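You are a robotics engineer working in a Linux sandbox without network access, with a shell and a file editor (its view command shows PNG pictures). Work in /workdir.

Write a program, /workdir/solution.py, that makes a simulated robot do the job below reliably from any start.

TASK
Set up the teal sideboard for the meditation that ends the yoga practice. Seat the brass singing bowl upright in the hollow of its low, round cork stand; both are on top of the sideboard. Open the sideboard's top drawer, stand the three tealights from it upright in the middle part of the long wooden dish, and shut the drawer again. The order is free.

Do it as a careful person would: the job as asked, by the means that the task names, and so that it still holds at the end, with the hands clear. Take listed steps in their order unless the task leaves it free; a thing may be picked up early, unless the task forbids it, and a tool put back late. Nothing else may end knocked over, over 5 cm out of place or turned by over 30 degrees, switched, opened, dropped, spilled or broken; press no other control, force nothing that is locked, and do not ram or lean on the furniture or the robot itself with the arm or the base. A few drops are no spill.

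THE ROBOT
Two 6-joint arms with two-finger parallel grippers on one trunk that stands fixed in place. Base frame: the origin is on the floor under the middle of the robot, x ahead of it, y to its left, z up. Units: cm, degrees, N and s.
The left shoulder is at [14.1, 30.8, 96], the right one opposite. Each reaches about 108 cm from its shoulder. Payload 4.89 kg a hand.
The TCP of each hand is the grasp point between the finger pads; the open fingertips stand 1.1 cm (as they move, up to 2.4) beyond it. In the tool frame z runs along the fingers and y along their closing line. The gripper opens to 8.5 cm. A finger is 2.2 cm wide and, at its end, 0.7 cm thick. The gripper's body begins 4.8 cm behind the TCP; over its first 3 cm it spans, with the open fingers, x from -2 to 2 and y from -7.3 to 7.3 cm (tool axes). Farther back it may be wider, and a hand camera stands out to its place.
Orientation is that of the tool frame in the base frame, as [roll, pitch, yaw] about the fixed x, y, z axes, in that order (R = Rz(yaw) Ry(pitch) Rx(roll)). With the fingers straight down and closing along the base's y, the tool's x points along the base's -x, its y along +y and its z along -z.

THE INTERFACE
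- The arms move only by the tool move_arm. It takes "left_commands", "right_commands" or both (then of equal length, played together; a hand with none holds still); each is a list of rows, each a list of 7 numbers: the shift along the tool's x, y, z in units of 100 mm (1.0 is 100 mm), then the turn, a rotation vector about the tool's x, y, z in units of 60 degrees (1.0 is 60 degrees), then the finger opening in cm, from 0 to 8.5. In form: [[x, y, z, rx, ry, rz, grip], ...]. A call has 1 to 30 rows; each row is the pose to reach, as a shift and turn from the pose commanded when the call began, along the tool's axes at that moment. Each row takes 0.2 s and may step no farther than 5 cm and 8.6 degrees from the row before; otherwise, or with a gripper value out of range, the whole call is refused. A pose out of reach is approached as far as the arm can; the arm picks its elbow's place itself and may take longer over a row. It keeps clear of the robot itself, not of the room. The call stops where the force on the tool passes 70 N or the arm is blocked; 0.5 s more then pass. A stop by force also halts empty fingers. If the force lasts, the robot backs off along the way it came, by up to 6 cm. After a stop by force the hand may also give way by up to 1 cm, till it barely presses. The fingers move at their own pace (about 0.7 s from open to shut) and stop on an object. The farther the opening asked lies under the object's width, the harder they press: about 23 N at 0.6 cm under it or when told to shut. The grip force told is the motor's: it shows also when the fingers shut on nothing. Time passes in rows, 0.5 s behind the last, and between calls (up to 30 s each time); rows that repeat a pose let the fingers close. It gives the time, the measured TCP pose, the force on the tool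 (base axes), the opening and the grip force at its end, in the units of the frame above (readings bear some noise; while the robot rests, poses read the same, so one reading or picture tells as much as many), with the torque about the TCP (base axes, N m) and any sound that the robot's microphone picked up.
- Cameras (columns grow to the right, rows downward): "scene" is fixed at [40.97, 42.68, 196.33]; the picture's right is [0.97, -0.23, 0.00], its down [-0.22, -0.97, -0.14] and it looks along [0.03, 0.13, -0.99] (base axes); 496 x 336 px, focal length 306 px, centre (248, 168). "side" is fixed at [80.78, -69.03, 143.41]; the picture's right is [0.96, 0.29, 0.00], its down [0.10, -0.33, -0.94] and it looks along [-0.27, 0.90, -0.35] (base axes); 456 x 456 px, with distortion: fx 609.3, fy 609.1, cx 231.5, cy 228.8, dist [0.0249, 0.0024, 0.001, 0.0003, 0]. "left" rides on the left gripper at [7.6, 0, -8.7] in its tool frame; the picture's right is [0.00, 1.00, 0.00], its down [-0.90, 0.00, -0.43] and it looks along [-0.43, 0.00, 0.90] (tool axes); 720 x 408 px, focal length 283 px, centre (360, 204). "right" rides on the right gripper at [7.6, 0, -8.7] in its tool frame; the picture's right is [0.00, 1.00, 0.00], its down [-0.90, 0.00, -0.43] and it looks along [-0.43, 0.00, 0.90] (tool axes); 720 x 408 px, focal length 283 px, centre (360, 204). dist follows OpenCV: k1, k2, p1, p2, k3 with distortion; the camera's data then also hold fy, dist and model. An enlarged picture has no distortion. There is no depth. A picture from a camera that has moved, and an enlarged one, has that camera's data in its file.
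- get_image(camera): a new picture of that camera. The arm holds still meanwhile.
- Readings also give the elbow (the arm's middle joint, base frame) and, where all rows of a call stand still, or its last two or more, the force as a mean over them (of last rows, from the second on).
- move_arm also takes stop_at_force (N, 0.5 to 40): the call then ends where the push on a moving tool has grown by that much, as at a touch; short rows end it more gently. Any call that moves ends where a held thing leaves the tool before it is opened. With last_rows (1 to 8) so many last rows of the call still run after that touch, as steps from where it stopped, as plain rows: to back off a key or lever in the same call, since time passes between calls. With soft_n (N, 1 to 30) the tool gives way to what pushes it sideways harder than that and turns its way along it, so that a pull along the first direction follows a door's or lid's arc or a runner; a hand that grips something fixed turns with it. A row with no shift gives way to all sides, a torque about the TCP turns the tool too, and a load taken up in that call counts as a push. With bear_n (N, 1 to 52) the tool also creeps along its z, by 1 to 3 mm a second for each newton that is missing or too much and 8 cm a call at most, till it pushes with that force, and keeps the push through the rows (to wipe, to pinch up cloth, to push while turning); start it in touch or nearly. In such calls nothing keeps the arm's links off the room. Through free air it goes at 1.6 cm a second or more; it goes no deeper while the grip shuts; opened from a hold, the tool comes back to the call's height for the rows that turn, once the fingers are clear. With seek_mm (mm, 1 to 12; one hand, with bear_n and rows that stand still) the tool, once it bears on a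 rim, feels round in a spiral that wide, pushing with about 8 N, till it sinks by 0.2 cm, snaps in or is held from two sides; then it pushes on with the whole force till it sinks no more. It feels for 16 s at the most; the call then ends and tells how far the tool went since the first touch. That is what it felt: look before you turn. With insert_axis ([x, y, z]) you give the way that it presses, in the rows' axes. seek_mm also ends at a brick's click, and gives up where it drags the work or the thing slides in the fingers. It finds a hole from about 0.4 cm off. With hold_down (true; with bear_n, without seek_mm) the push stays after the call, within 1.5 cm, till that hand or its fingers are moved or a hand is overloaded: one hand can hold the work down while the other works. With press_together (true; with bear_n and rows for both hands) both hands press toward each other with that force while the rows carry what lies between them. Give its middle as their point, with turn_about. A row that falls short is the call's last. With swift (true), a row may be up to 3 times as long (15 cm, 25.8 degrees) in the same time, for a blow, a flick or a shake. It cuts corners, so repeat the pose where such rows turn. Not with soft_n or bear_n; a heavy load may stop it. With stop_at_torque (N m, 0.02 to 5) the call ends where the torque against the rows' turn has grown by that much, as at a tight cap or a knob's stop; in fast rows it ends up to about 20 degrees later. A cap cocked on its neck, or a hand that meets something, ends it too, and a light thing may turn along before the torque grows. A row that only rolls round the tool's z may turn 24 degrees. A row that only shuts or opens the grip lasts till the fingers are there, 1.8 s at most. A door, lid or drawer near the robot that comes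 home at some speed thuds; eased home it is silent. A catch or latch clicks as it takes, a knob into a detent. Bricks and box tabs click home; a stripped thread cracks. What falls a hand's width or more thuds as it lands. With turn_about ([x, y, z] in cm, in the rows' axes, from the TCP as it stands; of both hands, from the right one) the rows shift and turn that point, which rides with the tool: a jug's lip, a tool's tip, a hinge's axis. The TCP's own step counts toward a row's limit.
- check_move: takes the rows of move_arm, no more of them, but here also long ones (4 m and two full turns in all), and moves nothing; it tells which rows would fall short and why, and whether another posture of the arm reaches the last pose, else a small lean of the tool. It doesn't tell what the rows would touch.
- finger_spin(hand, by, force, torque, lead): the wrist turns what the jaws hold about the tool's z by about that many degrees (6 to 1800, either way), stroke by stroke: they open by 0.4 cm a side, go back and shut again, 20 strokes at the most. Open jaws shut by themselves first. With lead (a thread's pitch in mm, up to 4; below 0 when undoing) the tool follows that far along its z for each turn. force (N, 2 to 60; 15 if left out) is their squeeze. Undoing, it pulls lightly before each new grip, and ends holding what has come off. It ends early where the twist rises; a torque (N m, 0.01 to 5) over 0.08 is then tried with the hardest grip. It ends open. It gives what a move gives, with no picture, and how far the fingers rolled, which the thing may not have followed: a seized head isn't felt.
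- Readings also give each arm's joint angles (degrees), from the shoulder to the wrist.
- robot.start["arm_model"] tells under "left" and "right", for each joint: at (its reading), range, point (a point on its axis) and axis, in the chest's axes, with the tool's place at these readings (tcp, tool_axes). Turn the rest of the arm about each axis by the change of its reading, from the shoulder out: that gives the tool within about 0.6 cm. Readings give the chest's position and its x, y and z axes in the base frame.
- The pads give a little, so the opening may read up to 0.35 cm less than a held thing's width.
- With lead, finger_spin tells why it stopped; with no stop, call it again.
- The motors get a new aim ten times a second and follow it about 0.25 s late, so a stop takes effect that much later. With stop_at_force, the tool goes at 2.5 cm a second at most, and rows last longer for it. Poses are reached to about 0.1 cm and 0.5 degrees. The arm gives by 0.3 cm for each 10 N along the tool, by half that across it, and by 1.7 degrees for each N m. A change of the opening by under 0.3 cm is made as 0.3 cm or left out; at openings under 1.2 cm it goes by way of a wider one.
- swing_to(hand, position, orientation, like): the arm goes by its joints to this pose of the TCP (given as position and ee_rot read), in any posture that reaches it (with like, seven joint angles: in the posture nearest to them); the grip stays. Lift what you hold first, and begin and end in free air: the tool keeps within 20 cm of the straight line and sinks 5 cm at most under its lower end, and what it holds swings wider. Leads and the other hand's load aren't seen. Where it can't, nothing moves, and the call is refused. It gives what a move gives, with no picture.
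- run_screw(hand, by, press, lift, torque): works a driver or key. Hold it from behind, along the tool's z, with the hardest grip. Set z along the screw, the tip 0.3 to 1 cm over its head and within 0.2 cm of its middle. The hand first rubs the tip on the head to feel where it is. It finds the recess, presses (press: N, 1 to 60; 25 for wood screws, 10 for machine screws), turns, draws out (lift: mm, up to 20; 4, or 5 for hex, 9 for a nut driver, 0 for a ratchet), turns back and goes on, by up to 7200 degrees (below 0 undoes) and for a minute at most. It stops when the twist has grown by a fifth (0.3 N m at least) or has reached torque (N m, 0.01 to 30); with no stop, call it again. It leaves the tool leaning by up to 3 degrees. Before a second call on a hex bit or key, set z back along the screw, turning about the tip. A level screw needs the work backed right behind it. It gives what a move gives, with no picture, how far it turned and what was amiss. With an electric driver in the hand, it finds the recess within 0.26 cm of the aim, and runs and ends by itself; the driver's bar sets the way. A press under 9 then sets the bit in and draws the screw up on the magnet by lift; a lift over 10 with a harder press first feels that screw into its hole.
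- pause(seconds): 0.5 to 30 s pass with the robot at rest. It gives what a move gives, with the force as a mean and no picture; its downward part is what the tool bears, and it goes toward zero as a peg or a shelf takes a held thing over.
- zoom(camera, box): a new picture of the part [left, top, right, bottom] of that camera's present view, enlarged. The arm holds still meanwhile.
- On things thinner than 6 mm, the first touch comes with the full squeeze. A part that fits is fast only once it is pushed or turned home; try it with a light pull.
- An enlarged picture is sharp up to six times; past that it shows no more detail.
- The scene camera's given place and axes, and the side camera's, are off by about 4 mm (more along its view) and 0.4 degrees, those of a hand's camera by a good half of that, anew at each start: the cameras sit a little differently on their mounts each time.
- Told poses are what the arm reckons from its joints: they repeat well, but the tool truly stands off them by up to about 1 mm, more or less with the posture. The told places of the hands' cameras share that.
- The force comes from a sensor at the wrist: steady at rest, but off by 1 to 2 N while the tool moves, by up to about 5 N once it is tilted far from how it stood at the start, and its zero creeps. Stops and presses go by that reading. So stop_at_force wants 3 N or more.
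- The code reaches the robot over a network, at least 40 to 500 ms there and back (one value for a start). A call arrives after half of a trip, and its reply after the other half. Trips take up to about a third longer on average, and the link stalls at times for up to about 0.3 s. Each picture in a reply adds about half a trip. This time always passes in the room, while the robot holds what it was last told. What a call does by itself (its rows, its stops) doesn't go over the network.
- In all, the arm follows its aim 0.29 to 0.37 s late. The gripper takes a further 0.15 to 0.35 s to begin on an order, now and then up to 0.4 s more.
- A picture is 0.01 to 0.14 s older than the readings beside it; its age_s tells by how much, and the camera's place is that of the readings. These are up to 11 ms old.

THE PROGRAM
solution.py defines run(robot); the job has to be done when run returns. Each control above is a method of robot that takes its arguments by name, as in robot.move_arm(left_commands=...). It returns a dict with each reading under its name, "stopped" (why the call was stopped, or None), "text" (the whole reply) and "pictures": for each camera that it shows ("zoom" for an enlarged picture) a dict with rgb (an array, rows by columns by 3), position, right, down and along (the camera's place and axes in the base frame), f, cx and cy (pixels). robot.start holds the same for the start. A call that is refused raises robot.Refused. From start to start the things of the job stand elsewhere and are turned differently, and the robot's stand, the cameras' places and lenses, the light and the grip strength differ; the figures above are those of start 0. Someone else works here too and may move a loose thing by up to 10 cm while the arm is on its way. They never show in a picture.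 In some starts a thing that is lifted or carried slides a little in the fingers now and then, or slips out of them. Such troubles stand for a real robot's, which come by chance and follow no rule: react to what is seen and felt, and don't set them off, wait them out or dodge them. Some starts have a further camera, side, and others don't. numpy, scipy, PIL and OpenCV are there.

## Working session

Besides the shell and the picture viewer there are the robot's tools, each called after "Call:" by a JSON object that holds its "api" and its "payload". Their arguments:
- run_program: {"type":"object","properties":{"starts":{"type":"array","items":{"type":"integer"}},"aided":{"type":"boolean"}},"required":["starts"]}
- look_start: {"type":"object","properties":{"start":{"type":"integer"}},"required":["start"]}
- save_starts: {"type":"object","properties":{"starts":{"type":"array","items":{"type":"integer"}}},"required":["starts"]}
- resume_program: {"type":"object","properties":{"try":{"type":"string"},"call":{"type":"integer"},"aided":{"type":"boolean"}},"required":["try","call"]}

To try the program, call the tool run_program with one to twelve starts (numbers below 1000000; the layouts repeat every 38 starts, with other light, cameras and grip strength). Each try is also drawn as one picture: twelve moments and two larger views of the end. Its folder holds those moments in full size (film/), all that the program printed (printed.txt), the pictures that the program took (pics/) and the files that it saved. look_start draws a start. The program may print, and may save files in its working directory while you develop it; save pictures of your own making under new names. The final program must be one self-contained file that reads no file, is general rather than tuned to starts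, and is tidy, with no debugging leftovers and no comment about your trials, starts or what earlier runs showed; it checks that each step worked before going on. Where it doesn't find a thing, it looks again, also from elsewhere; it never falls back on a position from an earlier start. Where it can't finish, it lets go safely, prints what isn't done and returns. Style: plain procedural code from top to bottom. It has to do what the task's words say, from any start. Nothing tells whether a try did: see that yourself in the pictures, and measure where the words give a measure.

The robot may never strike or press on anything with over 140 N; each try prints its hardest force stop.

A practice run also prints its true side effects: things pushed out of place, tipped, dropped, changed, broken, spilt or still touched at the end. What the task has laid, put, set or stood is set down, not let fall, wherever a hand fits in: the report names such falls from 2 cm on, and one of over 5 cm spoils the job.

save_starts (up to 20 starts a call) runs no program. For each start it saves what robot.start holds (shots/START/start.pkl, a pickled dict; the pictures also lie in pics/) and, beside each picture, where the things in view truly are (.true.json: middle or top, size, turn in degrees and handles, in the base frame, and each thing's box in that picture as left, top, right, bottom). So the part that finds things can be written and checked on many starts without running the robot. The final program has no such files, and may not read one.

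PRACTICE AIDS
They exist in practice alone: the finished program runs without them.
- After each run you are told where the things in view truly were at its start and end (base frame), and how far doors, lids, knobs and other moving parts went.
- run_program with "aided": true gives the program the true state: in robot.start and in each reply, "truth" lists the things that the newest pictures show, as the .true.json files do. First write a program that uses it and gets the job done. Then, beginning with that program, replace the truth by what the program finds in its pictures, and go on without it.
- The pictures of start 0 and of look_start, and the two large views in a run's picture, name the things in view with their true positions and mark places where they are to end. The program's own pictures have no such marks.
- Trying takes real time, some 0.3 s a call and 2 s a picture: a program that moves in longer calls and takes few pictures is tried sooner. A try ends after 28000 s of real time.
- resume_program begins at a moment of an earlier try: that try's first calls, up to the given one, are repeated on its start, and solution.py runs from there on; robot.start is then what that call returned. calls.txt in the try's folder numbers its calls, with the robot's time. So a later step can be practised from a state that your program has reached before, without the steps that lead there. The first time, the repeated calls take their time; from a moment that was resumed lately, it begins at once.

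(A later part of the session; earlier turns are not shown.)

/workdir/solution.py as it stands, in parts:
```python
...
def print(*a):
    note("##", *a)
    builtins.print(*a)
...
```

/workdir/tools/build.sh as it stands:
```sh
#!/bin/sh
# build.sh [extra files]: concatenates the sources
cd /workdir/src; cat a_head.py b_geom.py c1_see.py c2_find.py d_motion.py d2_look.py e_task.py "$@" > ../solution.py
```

```bash
cd /workdir; tools/build.sh; cp solution.py keep/solution_v3.py; rm -rf keep/src_v3; cp -r src keep/src_v3; wc -l solution.py; grep -n -i -E "truth|note\(|open\(|pickle|debug|start [0-9]|trial|CROOKED" solution.py; python - <<'E'
import ast,builtins
src=open('/workdir/solution.py').read()
t=ast.parse(src)
defs=set()
for n in t.body:
    if isinstance(n,ast.FunctionDef) or isinstance(n,ast.ClassDef): defs.add(n.name)
    elif isinstance(n,ast.Assign):
        for x in n.targets:
            for y in ast.walk(x):
                if isinstance(y,ast.Name): defs.add(y.id)
    elif isinstance(n,(ast.Import,ast.ImportFrom)):
        for a in n.names: defs.add((a.asname or a.name).split('.')[0])
loads={n.id for n in ast.walk(t) if isinstance(n,ast.Name) and isinstance(n.ctx,ast.Load)}
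stores={n.id for n in ast.walk(t) if isinstance(n,ast.Name) and isinstance(n.ctx,ast.Store)}|{a.arg for n in ast.walk(t) if isinstance(n,ast.arguments) for a in n.args+n.kwonlyargs+([n.vararg] if n.vararg else [])+([n.kwarg] if n.kwarg else [])}|{n.name for n in ast.walk(t) if isinstance(n,(ast.FunctionDef,))}|{n.name for n in ast.walk(t) if isinstance(n,ast.ExceptHandler) and n.name}
print("unused",defs-loads); print("undefined",loads-defs-stores-set(dir(builtins)))
E
sed -n 1,570p solution.py | cut -c1-200 | head -400
```

```text
1365 solution.py
unused {'run'}
undefined set()
"""Sets up the teal sideboard for meditation.

The top drawer is opened, its three tealights are stood in the wooden dish, the drawer is shut, and
the singing bowl is seated in its cork stand.

Lengths are in cm and angles in degrees. A pose is [x, y, z, heading, tilt, roll]: the heading runs
from the hand's camera to its fingers, and a tilt above zero points the fingers toward the heading.
"""
from itertools import product

import cv2
import numpy as np
from scipy.optimize import least_squares
from scipy.spatial.transform import Rotation

HANDS = ("left", "right")
UP = np.array([0.0, 0.0, 1.0])

# The furniture. Depths count from the shut drawer's knob into the sideboard.
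TOP_Z = 90.5
FRAME_DEPTH = 36.3
KNOB_Z, KNOB_RADIUS = 80.0, 1.85
DRAWER_TRAVEL, DRAWER_FLOOR_Z, DRAWER_HALF_WIDTH = 24.0, 74.4, 13.0

# The things of the job.
LIGHT_RADIUS, LIGHT_HEIGHT = 1.9, 1.65
DISH_FLOOR_Z, DISH_RIM_Z, DISH_MIDDLE = 91.3, 95.55, 6.0
STAND_RADIUS, SEAT_Z, STAND_RIM_Z = 6.0, 91.45, 92.5
BOWL_RADIUS, BOWL_WALL_RADIUS, BOWL_MOUTH_RADIUS = 7.75, 7.3, 7.2
BOWL_HEIGHT, BOWL_WEIGHT = 8.2, 6.5

# The hand's camera and the pale strip on the side of a wide open finger, in the tool frame.
CAMERA = np.array([7.6, 0.0, -8.7])
STRIP_Y, STRIP_Z = (4.38, 4.95), (-2.6, 0.92)

# The way of working.
KNOB_OPENING = 6.0
LIGHT_OPENING, LIGHT_SQUEEZE, LIGHT_HELD = 5.0, 2.9, 3.3
QUARTER_TURN = (-50, 40)
BOWL_OPENING, BOWL_HELD, BOWL_FIRM, BOWL_LIFT = 3.5, 0.12, 0.5, 6.5
CARRY_Z, CROSSING_Z, OVERVIEW_Z = 100.0, 104.0, 130.0
OVERVIEW_SIDES = (20, 35, 5)
UPRIGHT, HARMLESS_SAG = 5.0, 3.0
FREE_DEPTH, STAND_LEEWAY = FRAME_DEPTH - BOWL_RADIUS - 0.85, 4.4


class Setback(Exception):
    """A step did not work."""


# ---------------------------------------------------------------- geometry

def toward(angle):
    return np.array([np.cos(np.radians(angle)), np.sin(np.radians(angle)), 0.0])


def bearing(vector):
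    return np.degrees(np.arctan2(vector[1], vector[0]))


def wrapped(angle):
    return (angle + 180.0) % 360.0 - 180.0


def gap(a, b):
    """The level distance between two points."""
    return float(np.hypot(a[0] - b[0], a[1] - b[1]))


def at_height(point, z):
    return np.array([point[0], point[1], z, *point[3:]])


def pose_at(position, heading, tilt=0.0):
    return np.array([*position, heading, tilt, 0.0])


def shifted(pose, shift):
    return np.concatenate([pose[:3] + shift, pose[3:]])


def tool_axes(pose):
    return Rotation.from_euler("ZYX", [pose[3], -pose[4], pose[5]], degrees=True).as_matrix() * [-1, 1, -1]


def backed(pose, way):
    return shifted(pose, -way * tool_axes(pose)[:, 2])


def pose_from(position, axes):
    heading, pitch, roll = Rotation.from_matrix(axes * [-1, 1, -1]).as_euler("ZYX", degrees=True)
    return np.array([*position, heading, -pitch, roll])


def turned(pose, turn, pivot):
    """The pose after a turn (a rotation vector) about a pivot."""
    matrix = Rotation.from_rotvec(turn, degrees=True).as_matrix()
    return pose_from(pivot + matrix @ (pose[:3] - pivot), matrix @ tool_axes(pose))


def spot(job, depth, side, z):
    """A point given by its depth behind the shut drawer's knob and its way to the left of it."""
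    return at_height(job["knob"] + depth * toward(job["yaw"]) + side * toward(job["yaw"] + 90), z)


def depth_of(job, point):
    return (np.asarray(point)[..., :3] - job["knob"]) @ toward(job["yaw"])


def side_of(job, point):
    return (np.asarray(point)[..., :3] - job["knob"]) @ toward(job["yaw"] + 90)


# ---------------------------------------------------------------- reach and clearance

def arm_measures(start, hand):
    """The lengths that decide what an arm reaches, from the robot's own model."""
    model = start["arm_model"][hand]
    base, shoulder, _, elbow, inner, middle, outer = np.array(model["point"])
    across = np.array(model["axis"][1])
    roll_axis = np.array(model["axis"][6])
    wrist = outer + ((middle - outer) @ roll_axis) * roll_axis
    links = [np.linalg.norm(np.cross(b - a, across)) for a, b in ((shoulder, elbow), (elbow, inner), (inner, wrist))]
    return {"base": base + start["chest position"], "offset": (wrist - base) @ across, "span": links[0] + links[1],
            "wrist": links[2], "tool": np.linalg.norm(np.array(model["tcp"]) - wrist)}


def posture(job, hand, pose):
    """How much reach the arm has to spare at a pose, the bearing of the arm and the roll of its wrist."""
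    arm, axes = job["arms"][hand], tool_axes(pose)
    wrist = pose[:3] - arm["tool"] * axes[:, 2] - arm["base"]
    plane = bearing(wrist) - np.degrees(np.arcsin(np.clip(arm["offset"] / np.hypot(*wrist[:2]), -1, 1)))
    across = toward(plane + 90)
    link = np.cross(axes[:, 2], across)
    link /= np.linalg.norm(link)
    spare = arm["span"] - np.linalg.norm(wrist - arm["offset"] * across - arm["wrist"] * link)
    twist = np.degrees(np.arctan2(np.cross(link, axes[:, 0]) @ axes[:, 2], -link @ axes[:, 0]))
    return spare, plane, twist


def reachable(job, hand, pose, margin=0.4):
    spare, _, twist = posture(job, hand, pose)
    return spare >= margin and abs(twist) <= 167


def lean_for(job, hand, pose, spare=0.4):
    """The turn back toward the shoulder (a rotation vector) that brings a pose within reach."""
    axis = toward(bearing(pose[:3] - job["arms"][hand]["base"]) - 90)
    for lean in np.arange(0.0, 30.0, 1.0):
        if posture(job, hand, turned(pose, lean * axis, pose[:3]))[0] >= spare:
            break
    return lean * axis


def leaned(job, hand, pose):
    return turned(pose, lean_for(job, hand, pose), pose[:3])


def unwound(job, hand, pose):
    """The same pose, with its heading counted the way the wrist turns to it."""
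    _, plane, twist = posture(job, hand, pose)
    return pose + [0, 0, 0, 360 * round((plane + twist - pose[3]) / 360), 0, 0]


def passable(job, hand, poses):
    """Whether the arm reaches all of these poses without unwinding its wrist between them."""
    return all(reachable(job, hand, pose, 0.8) for pose in poses) and np.ptp([unwound(job, hand, pose)[3] for pose in poses]) < 90


def fingertip(opening):
    """How far the fingertips stand beyond the TCP; they swing out as they close."""
    return np.sqrt(5.75 ** 2 - (opening / 2 - 0.57) ** 2) - 3.32


def hand_boxes(opening):
    """The gripper as boxes (x from, x to, y from, y to, z from, z to) in the tool frame."""
    half, tip = opening / 2, fingertip(opening)
    finger = [(-1.1, 1.1, half, half + 0.75, tip - 3.8, tip),
              (-1.1, 1.1, half, half + 1.25, tip - 4.2, tip - 0.7),
              (-1.4, 1.4, half, half + 3.2, tip - 5.8, tip - 4.2),
              (-1.9, 1.9, min(half, 0.5), half + 1.4, -8.0, tip - 4.2),
              (-0.8, 0.8, half + 1.8, (half + 10.1) / 2, -5.6, tip - 5.0),
              (-0.8, 0.8, 3.0, 6.9, -8.6, -5.6)]
    other = [(x0, x1, -y1, -y0, z0, z1) for x0, x1, y0, y1, z0, z1 in finger]
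    return finger + other + [(-1.9, 1.9, -4.2, 4.2, -9.5, -4.6)]


def hand_points(opening):
    """Points all over the gripper, its cable box, its camera and the wrist, in the tool frame."""
    boxes = hand_boxes(opening) + [(-5.6, -3.4, -1.7, 1.7, -12.2, -7.8), (6.3, 9.9, -2.3, 2.3, -11.6, -7.8)]
    points = []
    for box in boxes:
        grids = [np.linspace(low, high, 2 + int((high - low) / 1.3)) for low, high in zip(box[::2], box[1::2])]
        points += list(product(*grids))
    points += [(3.9 if z > -19 else 6.0) * toward(a) + z * UP for a in range(0, 360, 30) for z in np.arange(-9.3, -25, -1.7)]
    return np.array(points)


def block(centre, angle, half_length, half_width, radius, top):
    """An upright obstacle whose ground plan is a rectangle grown by a radius."""
    return centre[0], centre[1], angle, half_length, half_width, radius, top


def distances(points, blocks):
    """How far each point is from the nearest block; below zero inside one."""
    nearest = np.full(points.shape[:-1], np.inf)
    for x, y, angle, half_length, half_width, radius, top in blocks:
        flat = points[..., :2] - (x, y)
        along = np.abs(flat @ toward(angle)[:2]) - half_length
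        across = np.abs(flat @ toward(angle + 90)[:2]) - half_width
        aside = np.hypot(np.maximum(along, 0), np.maximum(across, 0)) + np.minimum(np.maximum(along, across), 0) - radius
        above = points[..., 2] - top
        nearest = np.minimum(nearest, np.where((aside > 0) & (above > 0), np.hypot(aside, above), np.maximum(aside, above)))
    return nearest


def clearance(pose, points, blocks):
    return float(distances(pose[:3] + points @ tool_axes(pose).T, blocks).min())


def arm_clearance(job, hand, pose, points, blocks):
    """The clearance of the hand and of the wrist's housings behind it."""
    arm, along = job["arms"][hand], tool_axes(pose)[:, 2]
    link = np.cross(along, toward(posture(job, hand, pose)[1] + 90))
    housings = pose[:3] - arm["tool"] * along + np.outer((2, -4, -arm["wrist"]), link / np.linalg.norm(link))
    return min(clearance(pose, points, blocks), distances(housings, blocks).min() - 5.5)


def furniture_blocks(job):
    """The sideboard, the mirror and the drawer. Floors lie 1 cm low, as fingertips work close over them."""
    yaw, front = job["yaw"], -job["opened"]
    blocks = [block(spot(job, 20.2, 0, 0), yaw, 20, 70, 0, TOP_Z - 1),
              block(spot(job, 0.5, 0, 0), yaw, 0.3, 70, 0, TOP_Z),
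              block(spot(job, FRAME_DEPTH + 20, 0, 0), yaw, 20, 70, 0, 200),
              block(spot(job, front + 3.15, 0, 0), yaw, 0.8, 14.2, 0, 86.0),
              block(spot(job, front + 4.0, 0, 0), yaw, 0.6, 14.0, 0, 83.9),
              block(spot(job, front + 17, 0, 0), yaw, 13, 14.0, 0, DRAWER_FLOOR_Z - 1)]
    return blocks + [block(spot(job, front + 17, side * (DRAWER_HALF_WIDTH + 0.5), 0), yaw, 13, 0.5, 0, 83.9) for side in (-1, 1)]


def dish_block(dish):
    return block(dish, dish[3], 13.6, 0, 4.6, DISH_RIM_Z)


def dish_blocks(dish):
    """The dish's long walls, their inner slopes and its two ends."""
    along, across = toward(dish[3]), toward(dish[3] + 90)
    blocks = []
    for side in (-1, 1):
        blocks += [block(dish[:3] + side * 4.0 * across, dish[3], 13, 0, 0.55, DISH_RIM_Z),
                   block(dish[:3] + side * 3.4 * across, dish[3], 13, 0, 0.7, DISH_FLOOR_Z + 0.8),
                   block(dish[:3] + side * 14.6 * along, dish[3], 0, 0, 3.7, DISH_RIM_Z)]
    return blocks


def bowl_blocks(job):
    return [block(job["bowl"], 0, 0, 0, BOWL_RADIUS, job["bowl"][2] + 0.2)]


def room_blocks(job, lights=()):
    """All that the hand has to keep clear of, with the given tealights."""
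    blocks = furniture_blocks(job) + dish_blocks(job["dish"]) + bowl_blocks(job)
    blocks += [block(job["stand"], 0, 0, 0, STAND_RADIUS, STAND_RIM_Z - 1)]
    return blocks + [block(light, 0, 0, 0, LIGHT_RADIUS, light[2]) for light in lights]

# ---------------------------------------------------------------- pictures

def project(view, points):
    rays = points - view["position"]
    depth = np.maximum(rays @ view["along"], 0.5)
    return np.stack([view["cx"] + view["f"] * (rays @ view["right"]) / depth - 0.5,
                     view["cy"] + view["f"] * (rays @ view["down"]) / depth - 0.5], axis=-1)


def pixels_of(view, point, length):
    """How many pixels a length at a point covers."""
    return length * float(view["f"]) / max((point[:3] - view["position"]) @ view["along"], 1.0)


def sample(image, pixels):
    pixels = pixels.astype(np.float32)
    return cv2.remap(image, pixels[..., 0], pixels[..., 1], cv2.INTER_LINEAR)


def view_of(picture):
    """A picture with its camera, its warmth (red against blue) and its brightness, both as logarithms."""
    view = {key: np.array(picture[key], dtype=float) for key in ("position", "right", "down", "along", "f", "cx", "cy")}
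    red, green, blue = np.moveaxis(cv2.GaussianBlur(picture["rgb"].astype(np.float32), (0, 0), 0.7) + 6, -1, 0)
    return {**view, "warmth": np.log(red / blue), "brightness": np.log(red + green + blue), "free": np.ones_like(red)}


def from_tool(view, pose):
    """A hand camera's view in the frame of its own tool."""
    axes = tool_axes(pose)
    return {**view, "position": (view["position"] - pose[:3]) @ axes, **{key: view[key] @ axes for key in ("right", "down", "along")}}


def blanked(view, patches):
    """The view without the convex patches that some sets of pixels span."""
    hidden = np.zeros(view["free"].shape, np.uint8)
    for pixels in patches:
        cv2.fillConvexPoly(hidden, cv2.convexHull(pixels.astype(np.int32)), 1)
    return {**view, "free": view["free"] * (1 - cv2.dilate(hidden, np.ones((5, 5), np.uint8)))}


def without_gripper(view, pose, opening):
    own = from_tool(view, pose)
    return blanked(view, [project(own, np.array(list(product(box[0:2], box[2:4], box[4:6])))) for box in hand_boxes(opening)])


def rings(*levels, power=2.0):
    """A convex shape made of level rings (height, half length, half width); a higher power makes them boxier."""
    angles = np.linspace(0, 2 * np.pi, 90, endpoint=False)
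    unit = [np.sign(wave) * np.abs(wave) ** (2 / power) for wave in (np.cos(angles), np.sin(angles))]
    return np.concatenate([np.column_stack([a * unit[0], b * unit[1], np.full(90, z)]) for z, a, b in levels])


def rotation_of(state):
    return Rotation.from_rotvec([state[4], state[5], 0], degrees=True) * Rotation.from_euler("z", state[3], degrees=True)


def placed(points, state):
    """A shape's points at a state [x, y, z, angle, tip about x, tip about y]."""
    return rotation_of(state).apply(points) + state[:3]


def outline(view, shapes, state):
    """Points of the shapes that lie on their outlines in a view, and the outward directions there."""
    points, outward = [], []
    for shape in shapes:
        pixels = project(view, placed(shape, state))
        hull = cv2.convexHull(pixels.astype(np.float32), returnPoints=False)[:, 0]
        hull = np.append(hull, hull[0])
        steps = np.diff(pixels[hull], axis=0)
        way = np.concatenate([[0], np.cumsum(np.linalg.norm(steps, axis=1))])
        marks = (np.arange(100) + 0.5) / 100 * way[-1]
        points.append(np.column_stack([np.interp(marks, way, column) for column in shape[hull].T]))
        across = steps[np.searchsorted(way, marks) - 1] @ [[0, -1], [1, 0]]
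        outward.append(across / np.linalg.norm(across, axis=1, keepdims=True))
    return np.concatenate(points), np.concatenate(outward)


def fit_outline(view, image, shapes, guess, spread, reach, contrast, slack=0.24):
    """Lays the shapes' outlines on the edges where an image falls off outward by some contrast.

    The spread tells how far each part of the state may stray from the guess, the reach how many pixels
    far the first edges are sought, the slack how true the shapes are. Gives the state, the share of the
    outline in view, and the share of that which lies on an edge.
    """
    guess, spread = np.array(guess, dtype=float), np.array(spread, dtype=float)
    change, close = np.zeros(6), np.clip(pixels_of(view, placed(shapes[0], guess).mean(axis=0), slack), 1.3, 3.0)
    for width in (reach, reach * 0.6, reach * 0.35, 3.0, 2.0, 1.5 * close):
        state = guess + change * spread
        points, outward = outline(view, shapes, state)
        pixels = project(view, placed(points, state))
        steps = np.arange(-np.ceil(width) - 1.5, np.ceil(width) + 1.6, 0.25)
        lines = pixels[:, None] + steps[:, None] * outward[:, None]
        values, free = sample(image, lines), sample(view["free"], lines) > 0.99
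        falls = (values[:, :-12] - values[:, 12:]) * free[:, :-12] * free[:, 12:]
        best = np.argmax(falls * np.exp(-0.5 * (steps[6:-6] / max(width, 2.0)) ** 2), axis=1)
        shown = free[:, len(steps) // 2]
        edges = shown & (falls[np.arange(len(best)), best] > contrast) & (best > 0) & (best < falls.shape[1] - 1)
        if edges.sum() < 12:
            return state, shown.mean(), 0.0
        targets = pixels + steps[6:-6][best, None] * outward

        def misses(change):
            off = ((project(view, placed(points[edges], guess + change * spread)) - targets[edges]) * outward[edges]).sum(axis=1)
            scale = max(width / 4, 0.6)
            return np.concatenate([np.sign(off) * np.sqrt(np.log1p((off / scale) ** 2)), change])

        change = least_squares(misses, change, method="lm", max_nfev=100).x
    return guess + change * spread, shown.mean(), (np.abs(steps[6:-6][best[edges]]) < close).sum() / shown.sum()


def mount_error(view, pose):
    """Judges a hand's camera by the pale strips on the wide open fingers.

    Gives how far it sits off its told place (tool frame), the warmth at which it shows grey, and how well the strips fit.
    """
    own = from_tool(view, pose)
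    strips = [np.array(list(product([1.1], side * np.array(STRIP_Y), STRIP_Z))) for side in (-1, 1)]
    middle = np.array([[1.1, side * np.mean(STRIP_Y), z] for side in (-1, 1) for z in np.linspace(-1.8, -0.4, 6)])
    aside = np.sign(middle[:, 1:2]) * [0, 0.45, 0]
    shifts = np.array(list(product(np.arange(-0.7, 0.71, 0.07), np.arange(-0.6, 0.61, 0.06), [0])))
    inside, *beside = [sample(own["brightness"], project(own, shifts[:, None] + points)) for points in (middle, middle - aside, middle + aside)]
    shift = shifts[np.argmax(np.minimum(inside - np.maximum(*beside), 0.4).mean(axis=1))]
    lengthwise = np.arange(-1.4, -3.8, -0.02)
    profile = sample(own["brightness"], project(own, middle[::6, None] * [1, 1, 0] + shift + lengthwise[:, None] * UP)).mean(axis=0)
    shift[2] = lengthwise[np.argmax(profile < profile[:15].mean() - 0.4 * (profile[:15].mean() - np.percentile(profile, 25)))] - STRIP_Z[0]
    state, _, share = fit_outline(own, own["brightness"], strips, [*shift, 0, 0, 0], [0.3, 0.3, 0.1, 0, 0, 0], 4, 0.05, 0.0)
    return -state[:3], float(sample(own["warmth"], project(own, middle[None] + state[:3])).mean()), share


def flatten(view, origin, axes, halves, cell):
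    """A grid of points on a plane, and the pixels at which a view shows them."""
    first, second = np.meshgrid(*[np.arange(-half, half + cell, cell) for half in halves])
    grid = origin + first[..., None] * axes[0] + second[..., None] * axes[1]
    return grid, project(view, grid)
```

Call:
{"api": "run_program", "payload": {"starts": [41024,41025,41026,41027,41028,41029,41030,41031,41032,41033,41034,41035]}}

```text
start 41024: the program ran to its end; ended at 410 s after 151 calls; force stops 0; side effects: none; picture: runs/044_start41024/film.png
truly, at the start (base frame, cm): singing bowl middle [80.6, 24.7, 94.7], turned -10.0 degrees; bowl ring top [88.6, 4.5, 91.3], turned 23.0 degrees; top drawer of the sideboard middle [73.1, -15.0, 78.3], slid to 0.0 (shut 0.0, open 24.0); long dish top [73.2, -4.5, 91.3], turned -90.0 degrees; round white shell middle [72.0, -39.8, 99.9], turned -165.0 degrees; lace runner middle [64.8, -17.3, 90.5], its own corners [[60.4, 36.9, 90.6], [59.9, -71.0, 90.6], [68.4, -71.5, 90.6], [68.8, 36.5, 90.6]], 100% lying open; ink flower tile middle [76.6, 44.5, 98.7], turned -122.0 degrees; candle glass middle [76.2, -29.2, 98.0], turned -90.0 degrees; pale blue candle middle [76.2, -29.2, 96.6], turned -90.0 degrees; small wooden plinth middle [72.5, -39.2, 93.6], turned -100.0 degrees; long wooden dish middle [73.2, -4.5, 93.0], turned -90.0 degrees; cork lid middle [87.5, 46.0, 126.6], turned -90.0 degrees; tall glass jar middle [87.5, 46.0, 107.7], turned -90.0 degrees; sailboat picture in the dark frame middle [88.5, -47.0, 107.8], turned -97.0 degrees
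truly, at the end (base frame, cm): singing bowl middle [87.1, 4.4, 95.6], turned -5.0 degrees; bowl ring top [87.1, 4.4, 91.3], turned 23.0 degrees; top drawer of the sideboard middle [73.1, -15.0, 78.3], slid to 0.0 (shut 0.0, open 24.0); tealight middle [73.0, 1.7, 92.1], turned -13.0 degrees; long dish top [73.2, -4.5, 91.3], turned -90.0 degrees; tealight middle [73.2, -10.4, 92.1], turned -152.0 degrees; tealight middle [73.1, -4.1, 92.1], turned 10.0 degrees; white conch shell middle [72.7, -60.3, 96.8], turned -145.0 degrees; carved stopper middle [85.0, 75.0, 102.1], turned -90.0 degrees; ink flower tile middle [76.6, 44.5, 98.7], turned -122.0 degrees; round white shell middle [72.0, -39.8, 99.9], turned -165.0 degrees; cork lid middle [87.5, 46.0, 126.6], turned -90.0 degrees
truly, parts that move: top drawer of the sideboard slides from 0 (shut) to 240 (open) mm: 0 at the start, 0 to 240 on the way, 0 at the end; second drawer of the sideboard slides from 0 (shut) to 240 (open) mm: 0 at the start, 0 to 0 on the way, 0 at the end; middle drawer of the sideboard slides from 0 (shut) to 240 (open) mm: 0 at the start, 0 to 0 on the way, 0 at the end; left glass door of the sideboard turns from 0 (shut) to 105 (open) degrees: 0 at the start, 0 to 0 on the way, 0 at the end; right glass door of the sideboard turns from 0 (shut) to 105 (open) degrees: 0 at the start, 0 to 0 on the way, 0 at the end

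start 41025: the program ran to its end; ended at 392 s after 156 calls; force stops 0; side effects: none; picture: runs/044_start41025/film.png
truly, at the start (base frame, cm): singing bowl middle [84.0, 31.0, 94.7], turned -90.0 degrees; bowl ring top [93.1, 10.7, 91.3], turned 72.0 degrees; top drawer of the sideboard middle [78.1, -10.0, 78.3], slid to 0.0 (shut 0.0, open 24.0); long dish top [78.2, 0.5, 91.3], turned -90.0 degrees
truly, at the end (base frame, cm): singing bowl middle [92.0, 10.5, 95.6], turned -84.0 degrees; bowl ring top [92.0, 10.5, 91.3], turned 72.0 degrees; top drawer of the sideboard middle [78.1, -10.0, 78.3], slid to -0.0 (shut 0.0, open 24.0); tealight middle [78.1, -5.6, 92.1], turned 140.0 degrees; long dish top [78.2, 0.5, 91.3], turned -90.0 degrees; tealight middle [78.0, 0.5, 92.1], turned -153.0 degrees; tealight middle [78.1, 6.4, 92.1], turned -105.0 degrees; white conch shell middle [77.7, -55.3, 96.8], turned -145.0 degrees; ink flower tile middle [81.6, 49.5, 98.7], turned -122.0 degrees
truly, parts that move: top drawer of the sideboard slides from 0 (shut) to 240 (open) mm: 0 at the start, 0 to 240 on the way, -0 at the end; second drawer of the sideboard slides from 0 (shut) to 240 (open) mm: 0 at the start, 0 to 0 on the way, 0 at the end; middle drawer of the sideboard slides from 0 (shut) to 240 (open) mm: 0 at the start, 0 to 0 on the way, 0 at the end; left glass door of the sideboard turns from 0 (shut) to 105 (open) degrees: 0 at the start, 0 to 0 on the way, 0 at the end

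start 41026: the program ran to its end; ended at 372 s after 154 calls; force stops 0; side effects: none; picture: runs/044_start41026/film.png
truly, at the start (base frame, cm): singing bowl middle [89.9, 27.5, 94.7], turned -111.0 degrees; bowl ring top [87.3, 2.8, 91.3], turned -58.0 degrees; top drawer of the sideboard middle [73.1, -10.0, 78.3], slid to 0.0 (shut 0.0, open 24.0); long dish top [73.2, 0.5, 91.3], turned -90.0 degrees; lace runner middle [64.8, -12.3, 90.5], its own corners [[60.4, 41.9, 90.6], [59.9, -66.0, 90.6], [68.4, -66.5, 90.6], [68.8, 41.5, 90.6]], 100% lying open; round white shell middle [72.0, -34.8, 99.9], turned -165.0 degrees; candle glass middle [76.2, -24.2, 98.0], turned -90.0 degrees; pale blue candle middle [76.2, -24.2, 96.6], turned -90.0 degrees
truly, at the end (base frame, cm): singing bowl middle [86.9, 2.7, 95.6], turned -106.0 degrees; bowl ring top [86.8, 2.7, 91.3], turned -57.0 degrees; top drawer of the sideboard middle [73.1, -10.0, 78.3], slid to -0.0 (shut 0.0, open 24.0); tealight middle [73.1, 6.3, 92.1], turned -96.0 degrees; long dish top [73.2, 0.5, 91.3], turned -90.0 degrees; tealight middle [73.2, 0.1, 92.1], turned -113.0 degrees; tealight middle [73.2, -5.5, 92.1], turned 100.0 degrees; white conch shell middle [72.7, -55.3, 96.8], turned -145.0 degrees; ink flower tile middle [76.6, 49.5, 98.7], turned -122.0 degrees; cork lid middle [87.5, 51.0, 126.6], turned -90.0 degrees; carved stopper middle [85.0, 80.0, 102.1], turned -90.0 degrees
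truly, parts that move: top drawer of the sideboard slides from 0 (shut) to 240 (open) mm: 0 at the start, 0 to 240 on the way, -0 at the end; second drawer of the sideboard slides from 0 (shut) to 240 (open) mm: 0 at the start, 0 to 0 on the way, 0 at the end; middle drawer of the sideboard slides from 0 (shut) to 240 (open) mm: 0 at the start, 0 to 0 on the way, 0 at the end; left glass door of the sideboard turns from 0 (shut) to 105 (open) degrees: 0 at the start, 0 to 0 on the way, 0 at the end; right glass door of the sideboard turns from 0 (shut) to 105 (open) degrees: 0 at the start, 0 to 0 on the way, 0 at the end

start 41027: the program ran to its end; ended at 513 s after 180 calls; force stops 0; side effects: none; picture: runs/044_start41027/film.png
truly, at the start (base frame, cm): singing bowl middle [80.4, 24.1, 94.7], turned 174.0 degrees; bowl ring top [86.5, 3.0, 91.3], turned -90.0 degrees; top drawer of the sideboard middle [73.1, -15.0, 78.3], slid to 0.0 (shut 0.0, open 24.0); long dish top [73.2, -4.5, 91.3], turned -90.0 degrees
truly, at the end (base frame, cm): singing bowl middle [86.6, 2.8, 95.6], turned -179.0 degrees; bowl ring top [86.6, 2.8, 91.3], turned -90.0 degrees; top drawer of the sideboard middle [73.1, -15.0, 78.3], slid to 0.0 (shut 0.0, open 24.0); tealight middle [73.1, -4.5, 92.1], turned 39.0 degrees; long dish top [73.2, -4.5, 91.3], turned -90.0 degrees; tealight middle [73.1, 1.6, 92.1], turned 12.0 degrees; tealight middle [73.2, -10.5, 92.1], turned 153.0 degrees; white conch shell middle [72.7, -60.3, 96.8], turned -145.0 degrees; carved stopper middle [85.0, 75.0, 102.1], turned -90.0 degrees; ink flower tile middle [76.6, 44.5, 98.7], turned -122.0 degrees; cork lid middle [87.5, 46.0, 126.6], turned -90.0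 degrees; round white shell middle [72.0, -39.8, 99.9], turned -165.0 degrees; blue speckled glass ball middle [87.5, 46.0, 133.9], turned -90.0 degrees
truly, parts that move: top drawer of the sideboard slides from 0 (shut) to 240 (open) mm: 0 at the start, 0 to 240 on the way, 0 at the end; second drawer of the sideboard slides from 0 (shut) to 240 (open) mm: 0 at the start, 0 to 0 on the way, 0 at the end; middle drawer of the sideboard slides from 0 (shut) to 240 (open) mm: 0 at the start, 0 to 0 on the way, 0 at the end; right glass door of the sideboard turns from 0 (shut) to 105 (open) degrees: 0 at the start, 0 to 0 on the way, 0 at the end; left glass door of the sideboard turns from 0 (shut) to 105 (open) degrees: 0 at the start, 0 to 0 on the way, 0 at the end

start 41028: the program ran to its end; ended at 519 s after 186 calls; force stops 0; side effects: none; picture: runs/044_start41028/film.png
truly, at the start (base frame, cm): singing bowl middle [88.0, 20.9, 94.7], turned 22.0 degrees; bowl ring top [87.9, -0.5, 91.3], turned -88.0 degrees; top drawer of the sideboard middle [73.1, -20.0, 78.3], slid to 0.0 (shut 0.0, open 24.0); long dish top [73.2, -9.5, 91.3], turned -90.0 degrees; lace runner middle [64.8, -22.3, 90.5], its own corners [[60.4, 32.0, 90.6], [59.9, -76.0, 90.6], [68.4, -76.5, 90.6], [68.8, 31.5, 90.6]], 100% lying open; round white shell middle [72.0, -44.8, 99.9], turned -165.0 degrees; candle glass middle [76.2, -34.2, 98.0], turned -90.0 degrees; pale blue candle middle [76.2, -34.2, 96.6], turned -90.0 degrees; small wooden plinth middle [72.5, -44.2, 93.6], turned -100.0 degrees; long wooden dish middle [73.2, -9.5, 93.0], turned -90.0 degrees
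truly, at the end (base frame, cm): singing bowl middle [87.1, -0.7, 95.6], turned 26.0 degrees; bowl ring top [87.1, -0.7, 91.3], turned -88.0 degrees; top drawer of the sideboard middle [73.1, -20.0, 78.3], slid to -0.0 (shut 0.0, open 24.0); tealight middle [73.2, -15.5, 92.1], turned -13.0 degrees; long dish top [73.2, -9.5, 91.3], turned -90.0 degrees; tealight middle [73.1, -3.5, 92.1], turned -150.0 degrees; tealight middle [73.1, -9.5, 92.1], turned -171.0 degrees; white conch shell middle [72.7, -65.3, 96.8], turned -145.0 degrees; round white shell middle [72.0, -44.8, 99.9], turned -165.0 degrees; sailboat picture in the dark frame middle [88.5, -52.0, 107.8], turned -97.0 degrees
truly, parts that move: top drawer of the sideboard slides from 0 (shut) to 240 (open) mm: 0 at the start, 0 to 240 on the way, -0 at the end; second drawer of the sideboard slides from 0 (shut) to 240 (open) mm: 0 at the start, 0 to 0 on the way, 0 at the end; middle drawer of the sideboard slides from 0 (shut) to 240 (open) mm: 0 at the start, 0 to 0 on the way, 0 at the end; left glass door of the sideboard turns from 0 (shut) to 105 (open) degrees: 0 at the start, 0 to 0 on the way, 0 at the end; right glass door of the sideboard turns from 0 (shut) to 105 (open) degrees: 0 at the start, 0 to 0 on the way, 0 at the end

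start 41029: the program ran to its end; ended at 373 s after 161 calls; force stops 0; side effects: none; picture: runs/044_start41029/film.png
truly, at the start (base frame, cm): singing bowl middle [94.0, 24.1, 94.7], turned -15.0 degrees; bowl ring top [95.2, 7.3, 91.3], turned -178.0 degrees; top drawer of the sideboard middle [78.1, -15.0, 78.3], slid to 0.0 (shut 0.0, open 24.0); long dish top [78.2, -4.5, 91.3], turned -90.0 degrees; round white shell middle [77.0, -39.8, 99.9], turned -165.0 degrees; lace runner middle [69.8, -17.3, 90.5], its own corners [[65.4, 36.9, 90.6], [64.9, -71.0, 90.6], [73.4, -71.5, 90.6], [73.8, 36.5, 90.6]], 100% lying open; candle glass middle [81.2, -29.2, 98.0], turned -90.0 degrees; pale blue candle middle [81.2, -29.2, 96.6], turned -90.0 degrees; small wooden plinth middle [77.5, -39.2, 93.6], turned -100.0 degrees
truly, at the end (base frame, cm): singing bowl middle [91.9, 7.2, 95.6], turned -12.0 degrees; bowl ring top [91.9, 7.2, 91.3], turned -179.0 degrees; top drawer of the sideboard middle [78.1, -15.0, 78.3], slid to -0.0 (shut 0.0, open 24.0); tealight middle [78.1, -10.4, 92.1], turned -79.0 degrees; long dish top [78.2, -4.5, 91.3], turned -90.0 degrees; tealight middle [78.1, 1.4, 92.1], turned 28.0 degrees; tealight middle [78.1, -4.4, 92.1], turned 162.0 degrees; white conch shell middle [77.7, -60.3, 96.8], turned -145.0 degrees
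truly, parts that move: top drawer of the sideboard slides from 0 (shut) to 240 (open) mm: 0 at the start, 0 to 240 on the way, -0 at the end; second drawer of the sideboard slides from 0 (shut) to 240 (open) mm: 0 at the start, 0 to 0 on the way, 0 at the end; middle drawer of the sideboard slides from 0 (shut) to 240 (open) mm: 0 at the start, 0 to 0 on the way, 0 at the end; left glass door of the sideboard turns from 0 (shut) to 105 (open) degrees: 0 at the start, 0 to 0 on the way, 0 at the end; right glass door of the sideboard turns from 0 (shut) to 105 (open) degrees: 0 at the start, 0 to 0 on the way, 0 at the end

start 41030: the program ran to its end; ended at 497 s after 198 calls; force stops 0; side effects: none; picture: runs/044_start41030/film.png
truly, at the start (base frame, cm): singing bowl middle [84.0, 21.0, 94.7], turned -90.0 degrees; bowl ring top [94.6, 0.9, 91.3], turned 61.0 degrees; top drawer of the sideboard middle [78.1, -20.0, 78.3], slid to 0.0 (shut 0.0, open 24.0); long dish top [76.5, -6.4, 91.3], turned 90.0 degrees; lace runner middle [69.8, -22.3, 90.5], its own corners [[65.4, 31.9, 90.6], [64.9, -76.0, 90.6], [73.4, -76.5, 90.6], [73.8, 31.5, 90.6]], 100% lying open; round white shell middle [77.0, -44.8, 99.9], turned -165.0 degrees; candle glass middle [81.2, -34.2, 98.0], turned -90.0 degrees; pale blue candle middle [81.2, -34.2, 96.6], turned -90.0 degrees; small wooden plinth middle [77.5, -44.2, 93.6], turned -100.0 degrees; long wooden dish middle [76.5, -6.4, 93.1], turned 90.0 degrees
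truly, at the end (base frame, cm): singing bowl middle [92.1, 0.7, 95.6], turned -85.0 degrees; bowl ring top [92.1, 0.8, 91.3], turned 61.0 degrees; top drawer of the sideboard middle [78.1, -20.0, 78.3], slid to 0.0 (shut 0.0, open 24.0); tealight middle [76.6, -12.5, 92.2], turned -103.0 degrees; long dish top [76.5, -6.4, 91.3], turned 90.0 degrees; tealight middle [76.5, -0.4, 92.2], turned 74.0 degrees; tealight middle [76.6, -6.5, 92.2], turned 94.0 degrees; white conch shell middle [77.7, -65.3, 96.8], turned -145.0 degrees; round white shell middle [77.0, -44.8, 99.9], turned -165.0 degrees
truly, parts that move: top drawer of the sideboard slides from 0 (shut) to 240 (open) mm: 0 at the start, 0 to 240 on the way, 0 at the end; second drawer of the sideboard slides from 0 (shut) to 240 (open) mm: 0 at the start, 0 to 0 on the way, 0 at the end; middle drawer of the sideboard slides from 0 (shut) to 240 (open) mm: 0 at the start, 0 to 0 on the way, 0 at the end; left glass door of the sideboard turns from 0 (shut) to 105 (open) degrees: 0 at the start, 0 to 0 on the way, 0 at the end; right glass door of the sideboard turns from 0 (shut) to 105 (open) degrees: 0 at the start, 0 to 0 on the way, 0 at the end

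start 41031: the program ran to its end; ended at 393 s after 164 calls; force stops 0; side effects: none; picture: runs/044_start41031/film.png
truly, at the start (base frame, cm): singing bowl middle [79.0, 31.0, 94.7], turned -90.0 degrees; bowl ring top [89.2, 11.7, 91.3], turned 89.0 degrees; top drawer of the sideboard middle [73.1, -10.0, 78.3], slid to 0.0 (shut 0.0, open 24.0); long dish top [73.2, 0.5, 91.3], turned -90.0 degrees; round white shell middle [72.0, -34.8, 99.9], turned -165.0 degrees; lace runner middle [64.8, -12.3, 90.5], its own corners [[60.4, 41.9, 90.6], [59.9, -66.0, 90.6], [68.4, -66.5, 90.6], [68.8, 41.5, 90.6]], 100% lying open; candle glass middle [76.2, -24.2, 98.0], turned -90.0 degrees; pale blue candle middle [76.2, -24.2, 96.6], turned -90.0 degrees; small wooden plinth middle [72.5, -34.2, 93.6], turned -100.0 degrees; sailboat picture in the dark frame middle [88.5, -42.0, 107.8], turned -97.0 degrees; long wooden dish middle [73.2, 0.5, 93.0], turned -90.0 degrees; ink flower tile middle [76.6, 49.5, 98.7], turned -122.0 degrees; white conch shell middle [72.7, -55.3, 96.8], turned -145.0 degrees
truly, at the end (base frame, cm): singing bowl middle [87.0, 11.5, 95.6], turned -84.0 degrees; bowl ring top [87.0, 11.6, 91.3], turned 89.0 degrees; top drawer of the sideboard middle [73.1, -10.0, 78.3], slid to 0.0 (shut 0.0, open 24.0); tealight middle [73.0, -5.4, 92.1], turned -83.0 degrees; long dish top [73.2, 0.5, 91.3], turned -90.0 degrees; tealight middle [73.2, 6.5, 92.1], turned -150.0 degrees; tealight middle [73.1, 0.5, 92.1], turned -137.0 degrees; white conch shell middle [72.7, -55.3, 96.8], turned -145.0 degrees; ink flower tile middle [76.6, 49.5, 98.7], turned -122.0 degrees; cork lid middle [87.5, 51.0, 126.6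], turned -90.0 degrees; carved stopper middle [85.0, 80.0, 102.1], turned -90.0 degrees
truly, parts that move: top drawer of the sideboard slides from 0 (shut) to 240 (open) mm: 0 at the start, 0 to 240 on the way, 0 at the end; second drawer of the sideboard slides from 0 (shut) to 240 (open) mm: 0 at the start, 0 to 0 on the way, 0 at the end; middle drawer of the sideboard slides from 0 (shut) to 240 (open) mm: 0 at the start, 0 to 0 on the way, 0 at the end; left glass door of the sideboard turns from 0 (shut) to 105 (open) degrees: 0 at the start, 0 to 0 on the way, 0 at the end

start 41032: the program ran to its end; ended at 393 s after 154 calls; force stops 0; side effects: none; picture: runs/044_start41032/film.png
truly, at the start (base frame, cm): singing bowl middle [94.3, 33.1, 94.7], turned -2.0 degrees; bowl ring top [99.6, 11.6, 91.3], turned -167.0 degrees; top drawer of the sideboard middle [83.1, -10.0, 78.3], slid to 0.0 (shut 0.0, open 24.0); long dish top [83.2, 0.5, 91.3], turned -90.0 degrees
truly, at the end (base frame, cm): singing bowl middle [97.1, 11.4, 95.7], turned 4.0 degrees; bowl ring top [97.1, 11.4, 91.3], turned -167.0 degrees; top drawer of the sideboard middle [83.1, -10.0, 78.3], slid to -0.0 (shut 0.0, open 24.0); tealight middle [83.0, -5.3, 92.1], turned 140.0 degrees; long dish top [83.2, 0.5, 91.3], turned -90.0 degrees; tealight middle [83.0, 6.7, 92.1], turned 151.0 degrees; tealight middle [83.1, 0.8, 92.1], turned -103.0 degrees
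truly, parts that move: top drawer of the sideboard slides from 0 (shut) to 240 (open) mm: 0 at the start, 0 to 240 on the way, -0 at the end; second drawer of the sideboard slides from 0 (shut) to 240 (open) mm: 0 at the start, 0 to 0 on the way, 0 at the end; middle drawer of the sideboard slides from 0 (shut) to 240 (open) mm: 0 at the start, 0 to 0 on the way, 0 at the end; left glass door of the sideboard turns from 0 (shut) to 105 (open) degrees: 0 at the start, 0 to 0 on the way, 0 at the end; right glass door of the sideboard turns from 0 (shut) to 105 (open) degrees: 0 at the start, 0 to 0 on the way, 0 at the end

start 41033: the program ran to its end; ended at 468 s after 191 calls; force stops 0; side effects: none; picture: runs/044_start41033/film.png
truly, at the start (base frame, cm): singing bowl middle [44.5, 81.3, 94.7], turned -45.0 degrees; bowl ring top [64.6, 76.0, 91.3], turned 96.0 degrees; top drawer of the sideboard middle [69.3, 48.2, 78.3], slid to 0.0 (shut 0.0, open 24.0); long dish top [62.0, 55.7, 91.3], turned -45.0 degrees; long wooden dish middle [62.0, 55.7, 93.0], turned -45.0 degrees; lace runner middle [65.1, 40.7, 90.5], its own corners [[23.6, 75.9, 90.6], [99.7, -0.7, 90.6], [106.0, 4.9, 90.6], [29.9, 81.5, 90.6]], 100% lying open
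truly, at the end (base frame, cm): singing bowl middle [63.1, 74.3, 95.6], turned -40.0 degrees; bowl ring top [63.1, 74.3, 91.3], turned 96.0 degrees; top drawer of the sideboard middle [69.3, 48.2, 78.3], slid to 0.0 (shut 0.0, open 24.0); tealight middle [57.8, 60.0, 92.1], turned -63.0 degrees; long dish top [62.0, 55.7, 91.3], turned -45.0 degrees; tealight middle [66.2, 51.4, 92.1], turned -10.0 degrees; tealight middle [61.9, 55.8, 92.1], turned 85.0 degrees; long wooden dish middle [62.0, 55.7, 93.0], turned -45.0 degrees
truly, parts that move: top drawer of the sideboard slides from 0 (shut) to 240 (open) mm: 0 at the start, 0 to 240 on the way, 0 at the end; second drawer of the sideboard slides from 0 (shut) to 240 (open) mm: 0 at the start, 0 to 0 on the way, 0 at the end; middle drawer of the sideboard slides from 0 (shut) to 240 (open) mm: 0 at the start, 0 to 0 on the way, 0 at the end; left glass door of the sideboard turns from 0 (shut) to 105 (open) degrees: 0 at the start, 0 to 0 on the way, 0 at the end; right glass door of the sideboard turns from 0 (shut) to 105 (open) degrees: 0 at the start, 0 to 0 on the way, 0 at the end

start 41034: the program ran to its end; ended at 441 s after 166 calls; force stops 0; side effects: none; picture: runs/044_start41034/film.png
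truly, at the start (base frame, cm): singing bowl middle [85.3, 21.8, 94.7], turned 87.0 degrees; bowl ring top [96.3, 2.7, 91.3], turned 141.0 degrees; top drawer of the sideboard middle [78.1, -20.0, 78.3], slid to 0.0 (shut 0.0, open 24.0); long dish top [78.2, -9.5, 91.3], turned -90.0 degrees; round white shell middle [77.0, -44.8, 99.9], turned -165.0 degrees; lace runner middle [69.8, -22.3, 90.5], its own corners [[65.4, 32.0, 90.6], [64.9, -76.0, 90.6], [73.4, -76.5, 90.6], [73.8, 31.5, 90.6]], 100% lying open; small wooden plinth middle [77.5, -44.2, 93.6], turned -100.0 degrees; candle glass middle [81.2, -34.2, 98.0], turned -90.0 degrees; pale blue candle middle [81.2, -34.2, 96.6], turned -90.0 degrees; sailboat picture in the dark frame middle [93.5, -52.0, 107.8], turned -97.0 degrees; white conch shell middle [77.7, -65.3, 96.8], turned -145.0 degrees
truly, at the end (base frame, cm): singing bowl middle [92.2, 2.6, 95.6], turned 92.0 degrees; bowl ring top [92.2, 2.6, 91.3], turned 139.0 degrees; top drawer of the sideboard middle [78.1, -20.0, 78.3], slid to 0.0 (shut 0.0, open 24.0); tealight middle [78.2, -15.5, 92.1], turned -26.0 degrees; long dish top [78.2, -9.5, 91.3], turned -90.0 degrees; tealight middle [78.2, -3.4, 92.1], turned 21.0 degrees; tealight middle [78.2, -9.4, 92.1], turned -94.0 degrees; white conch shell middle [77.7, -65.3, 96.8], turned -145.0 degrees; round white shell middle [77.0, -44.8, 99.9], turned -165.0 degrees
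truly, parts that move: top drawer of the sideboard slides from 0 (shut) to 240 (open) mm: 0 at the start, 0 to 240 on the way, 0 at the end; second drawer of the sideboard slides from 0 (shut) to 240 (open) mm: 0 at the start, 0 to 0 on the way, 0 at the end; middle drawer of the sideboard slides from 0 (shut) to 240 (open) mm: 0 at the start, 0 to 0 on the way, 0 at the end; left glass door of the sideboard turns from 0 (shut) to 105 (open) degrees: 0 at the start, 0 to 0 on the way, 0 at the end; right glass door of the sideboard turns from 0 (shut) to 105 (open) degrees: 0 at the start, 0 to 0 on the way, 0 at the end

start 41035: the program ran to its end; ended at 381 s after 148 calls; force stops 0; side effects: none; picture: runs/044_start41035/film.png
truly, at the start (base frame, cm): singing bowl middle [92.6, 30.2, 94.7], turned 165.0 degrees; bowl ring top [91.5, 8.0, 91.3], turned -90.0 degrees; top drawer of the sideboard middle [78.1, -10.0, 78.3], slid to 0.0 (shut 0.0, open 24.0); long dish top [75.2, 2.8, 91.4], turned 95.0 degrees; round white shell middle [77.0, -34.8, 99.9], turned -165.0 degrees; small wooden plinth middle [77.5, -34.2, 93.6], turned -100.0 degrees; candle glass middle [81.2, -24.2, 98.0], turned -90.0 degrees; pale blue candle middle [81.2, -24.2, 96.6], turned -90.0 degrees; lace runner middle [69.8, -12.3, 90.5], its own corners [[65.4, 41.9, 90.6], [64.9, -66.0, 90.6], [73.4, -66.5, 90.6], [73.8, 41.5, 90.6]], 100% lying open; sailboat picture in the dark frame middle [93.5, -42.0, 107.8], turned -97.0 degrees; white conch shell middle [77.7, -55.3, 96.8], turned -145.0 degrees; long wooden dish middle [75.2, 2.8, 93.1], turned 95.0 degrees
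truly, at the end (base frame, cm): singing bowl middle [91.5, 7.9, 95.7], turned 167.0 degrees; bowl ring top [91.5, 7.9, 91.3], turned -90.0 degrees; top drawer of the sideboard middle [78.1, -10.0, 78.3], slid to 0.0 (shut 0.0, open 24.0); tealight middle [74.8, 8.8, 92.2], turned 64.0 degrees; long dish top [75.2, 2.8, 91.4], turned 95.0 degrees; tealight middle [75.7, -3.0, 92.2], turned -4.0 degrees; tealight middle [75.2, 3.1, 92.2], turned -55.0 degrees; white conch shell middle [77.7, -55.3, 96.8], turned -145.0 degrees; ink flower tile middle [81.6, 49.5, 98.7], turned -122.0 degrees
truly, parts that move: top drawer of the sideboard slides from 0 (shut) to 240 (open) mm: 0 at the start, 0 to 240 on the way, 0 at the end; second drawer of the sideboard slides from 0 (shut) to 240 (open) mm: 0 at the start, 0 to 0 on the way, 0 at the end; middle drawer of the sideboard slides from 0 (shut) to 240 (open) mm: 0 at the start, 0 to 0 on the way, 0 at the end; left glass door of the sideboard turns from 0 (shut) to 105 (open) degrees: 0 at the start, 0 to 0 on the way, 0 at the end; right glass door of the sideboard turns from 0 (shut) to 105 (open) degrees: 0 at the start, 0 to 0 on the way, 0 at the end
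```

```bash
cd /workdir; for d in runs/044_*; do echo "$d: $(cat $d/printed.txt | tr '\n' '|')"; done
```

```text
runs/044_start41024: 
runs/044_start41025: 
runs/044_start41026: 
runs/044_start41027: 
runs/044_start41028: 
runs/044_start41029: 
runs/044_start41030: 
runs/044_start41031: 
runs/044_start41032: 
runs/044_start41033: 
runs/044_start41034: 
runs/044_start41035: 
```

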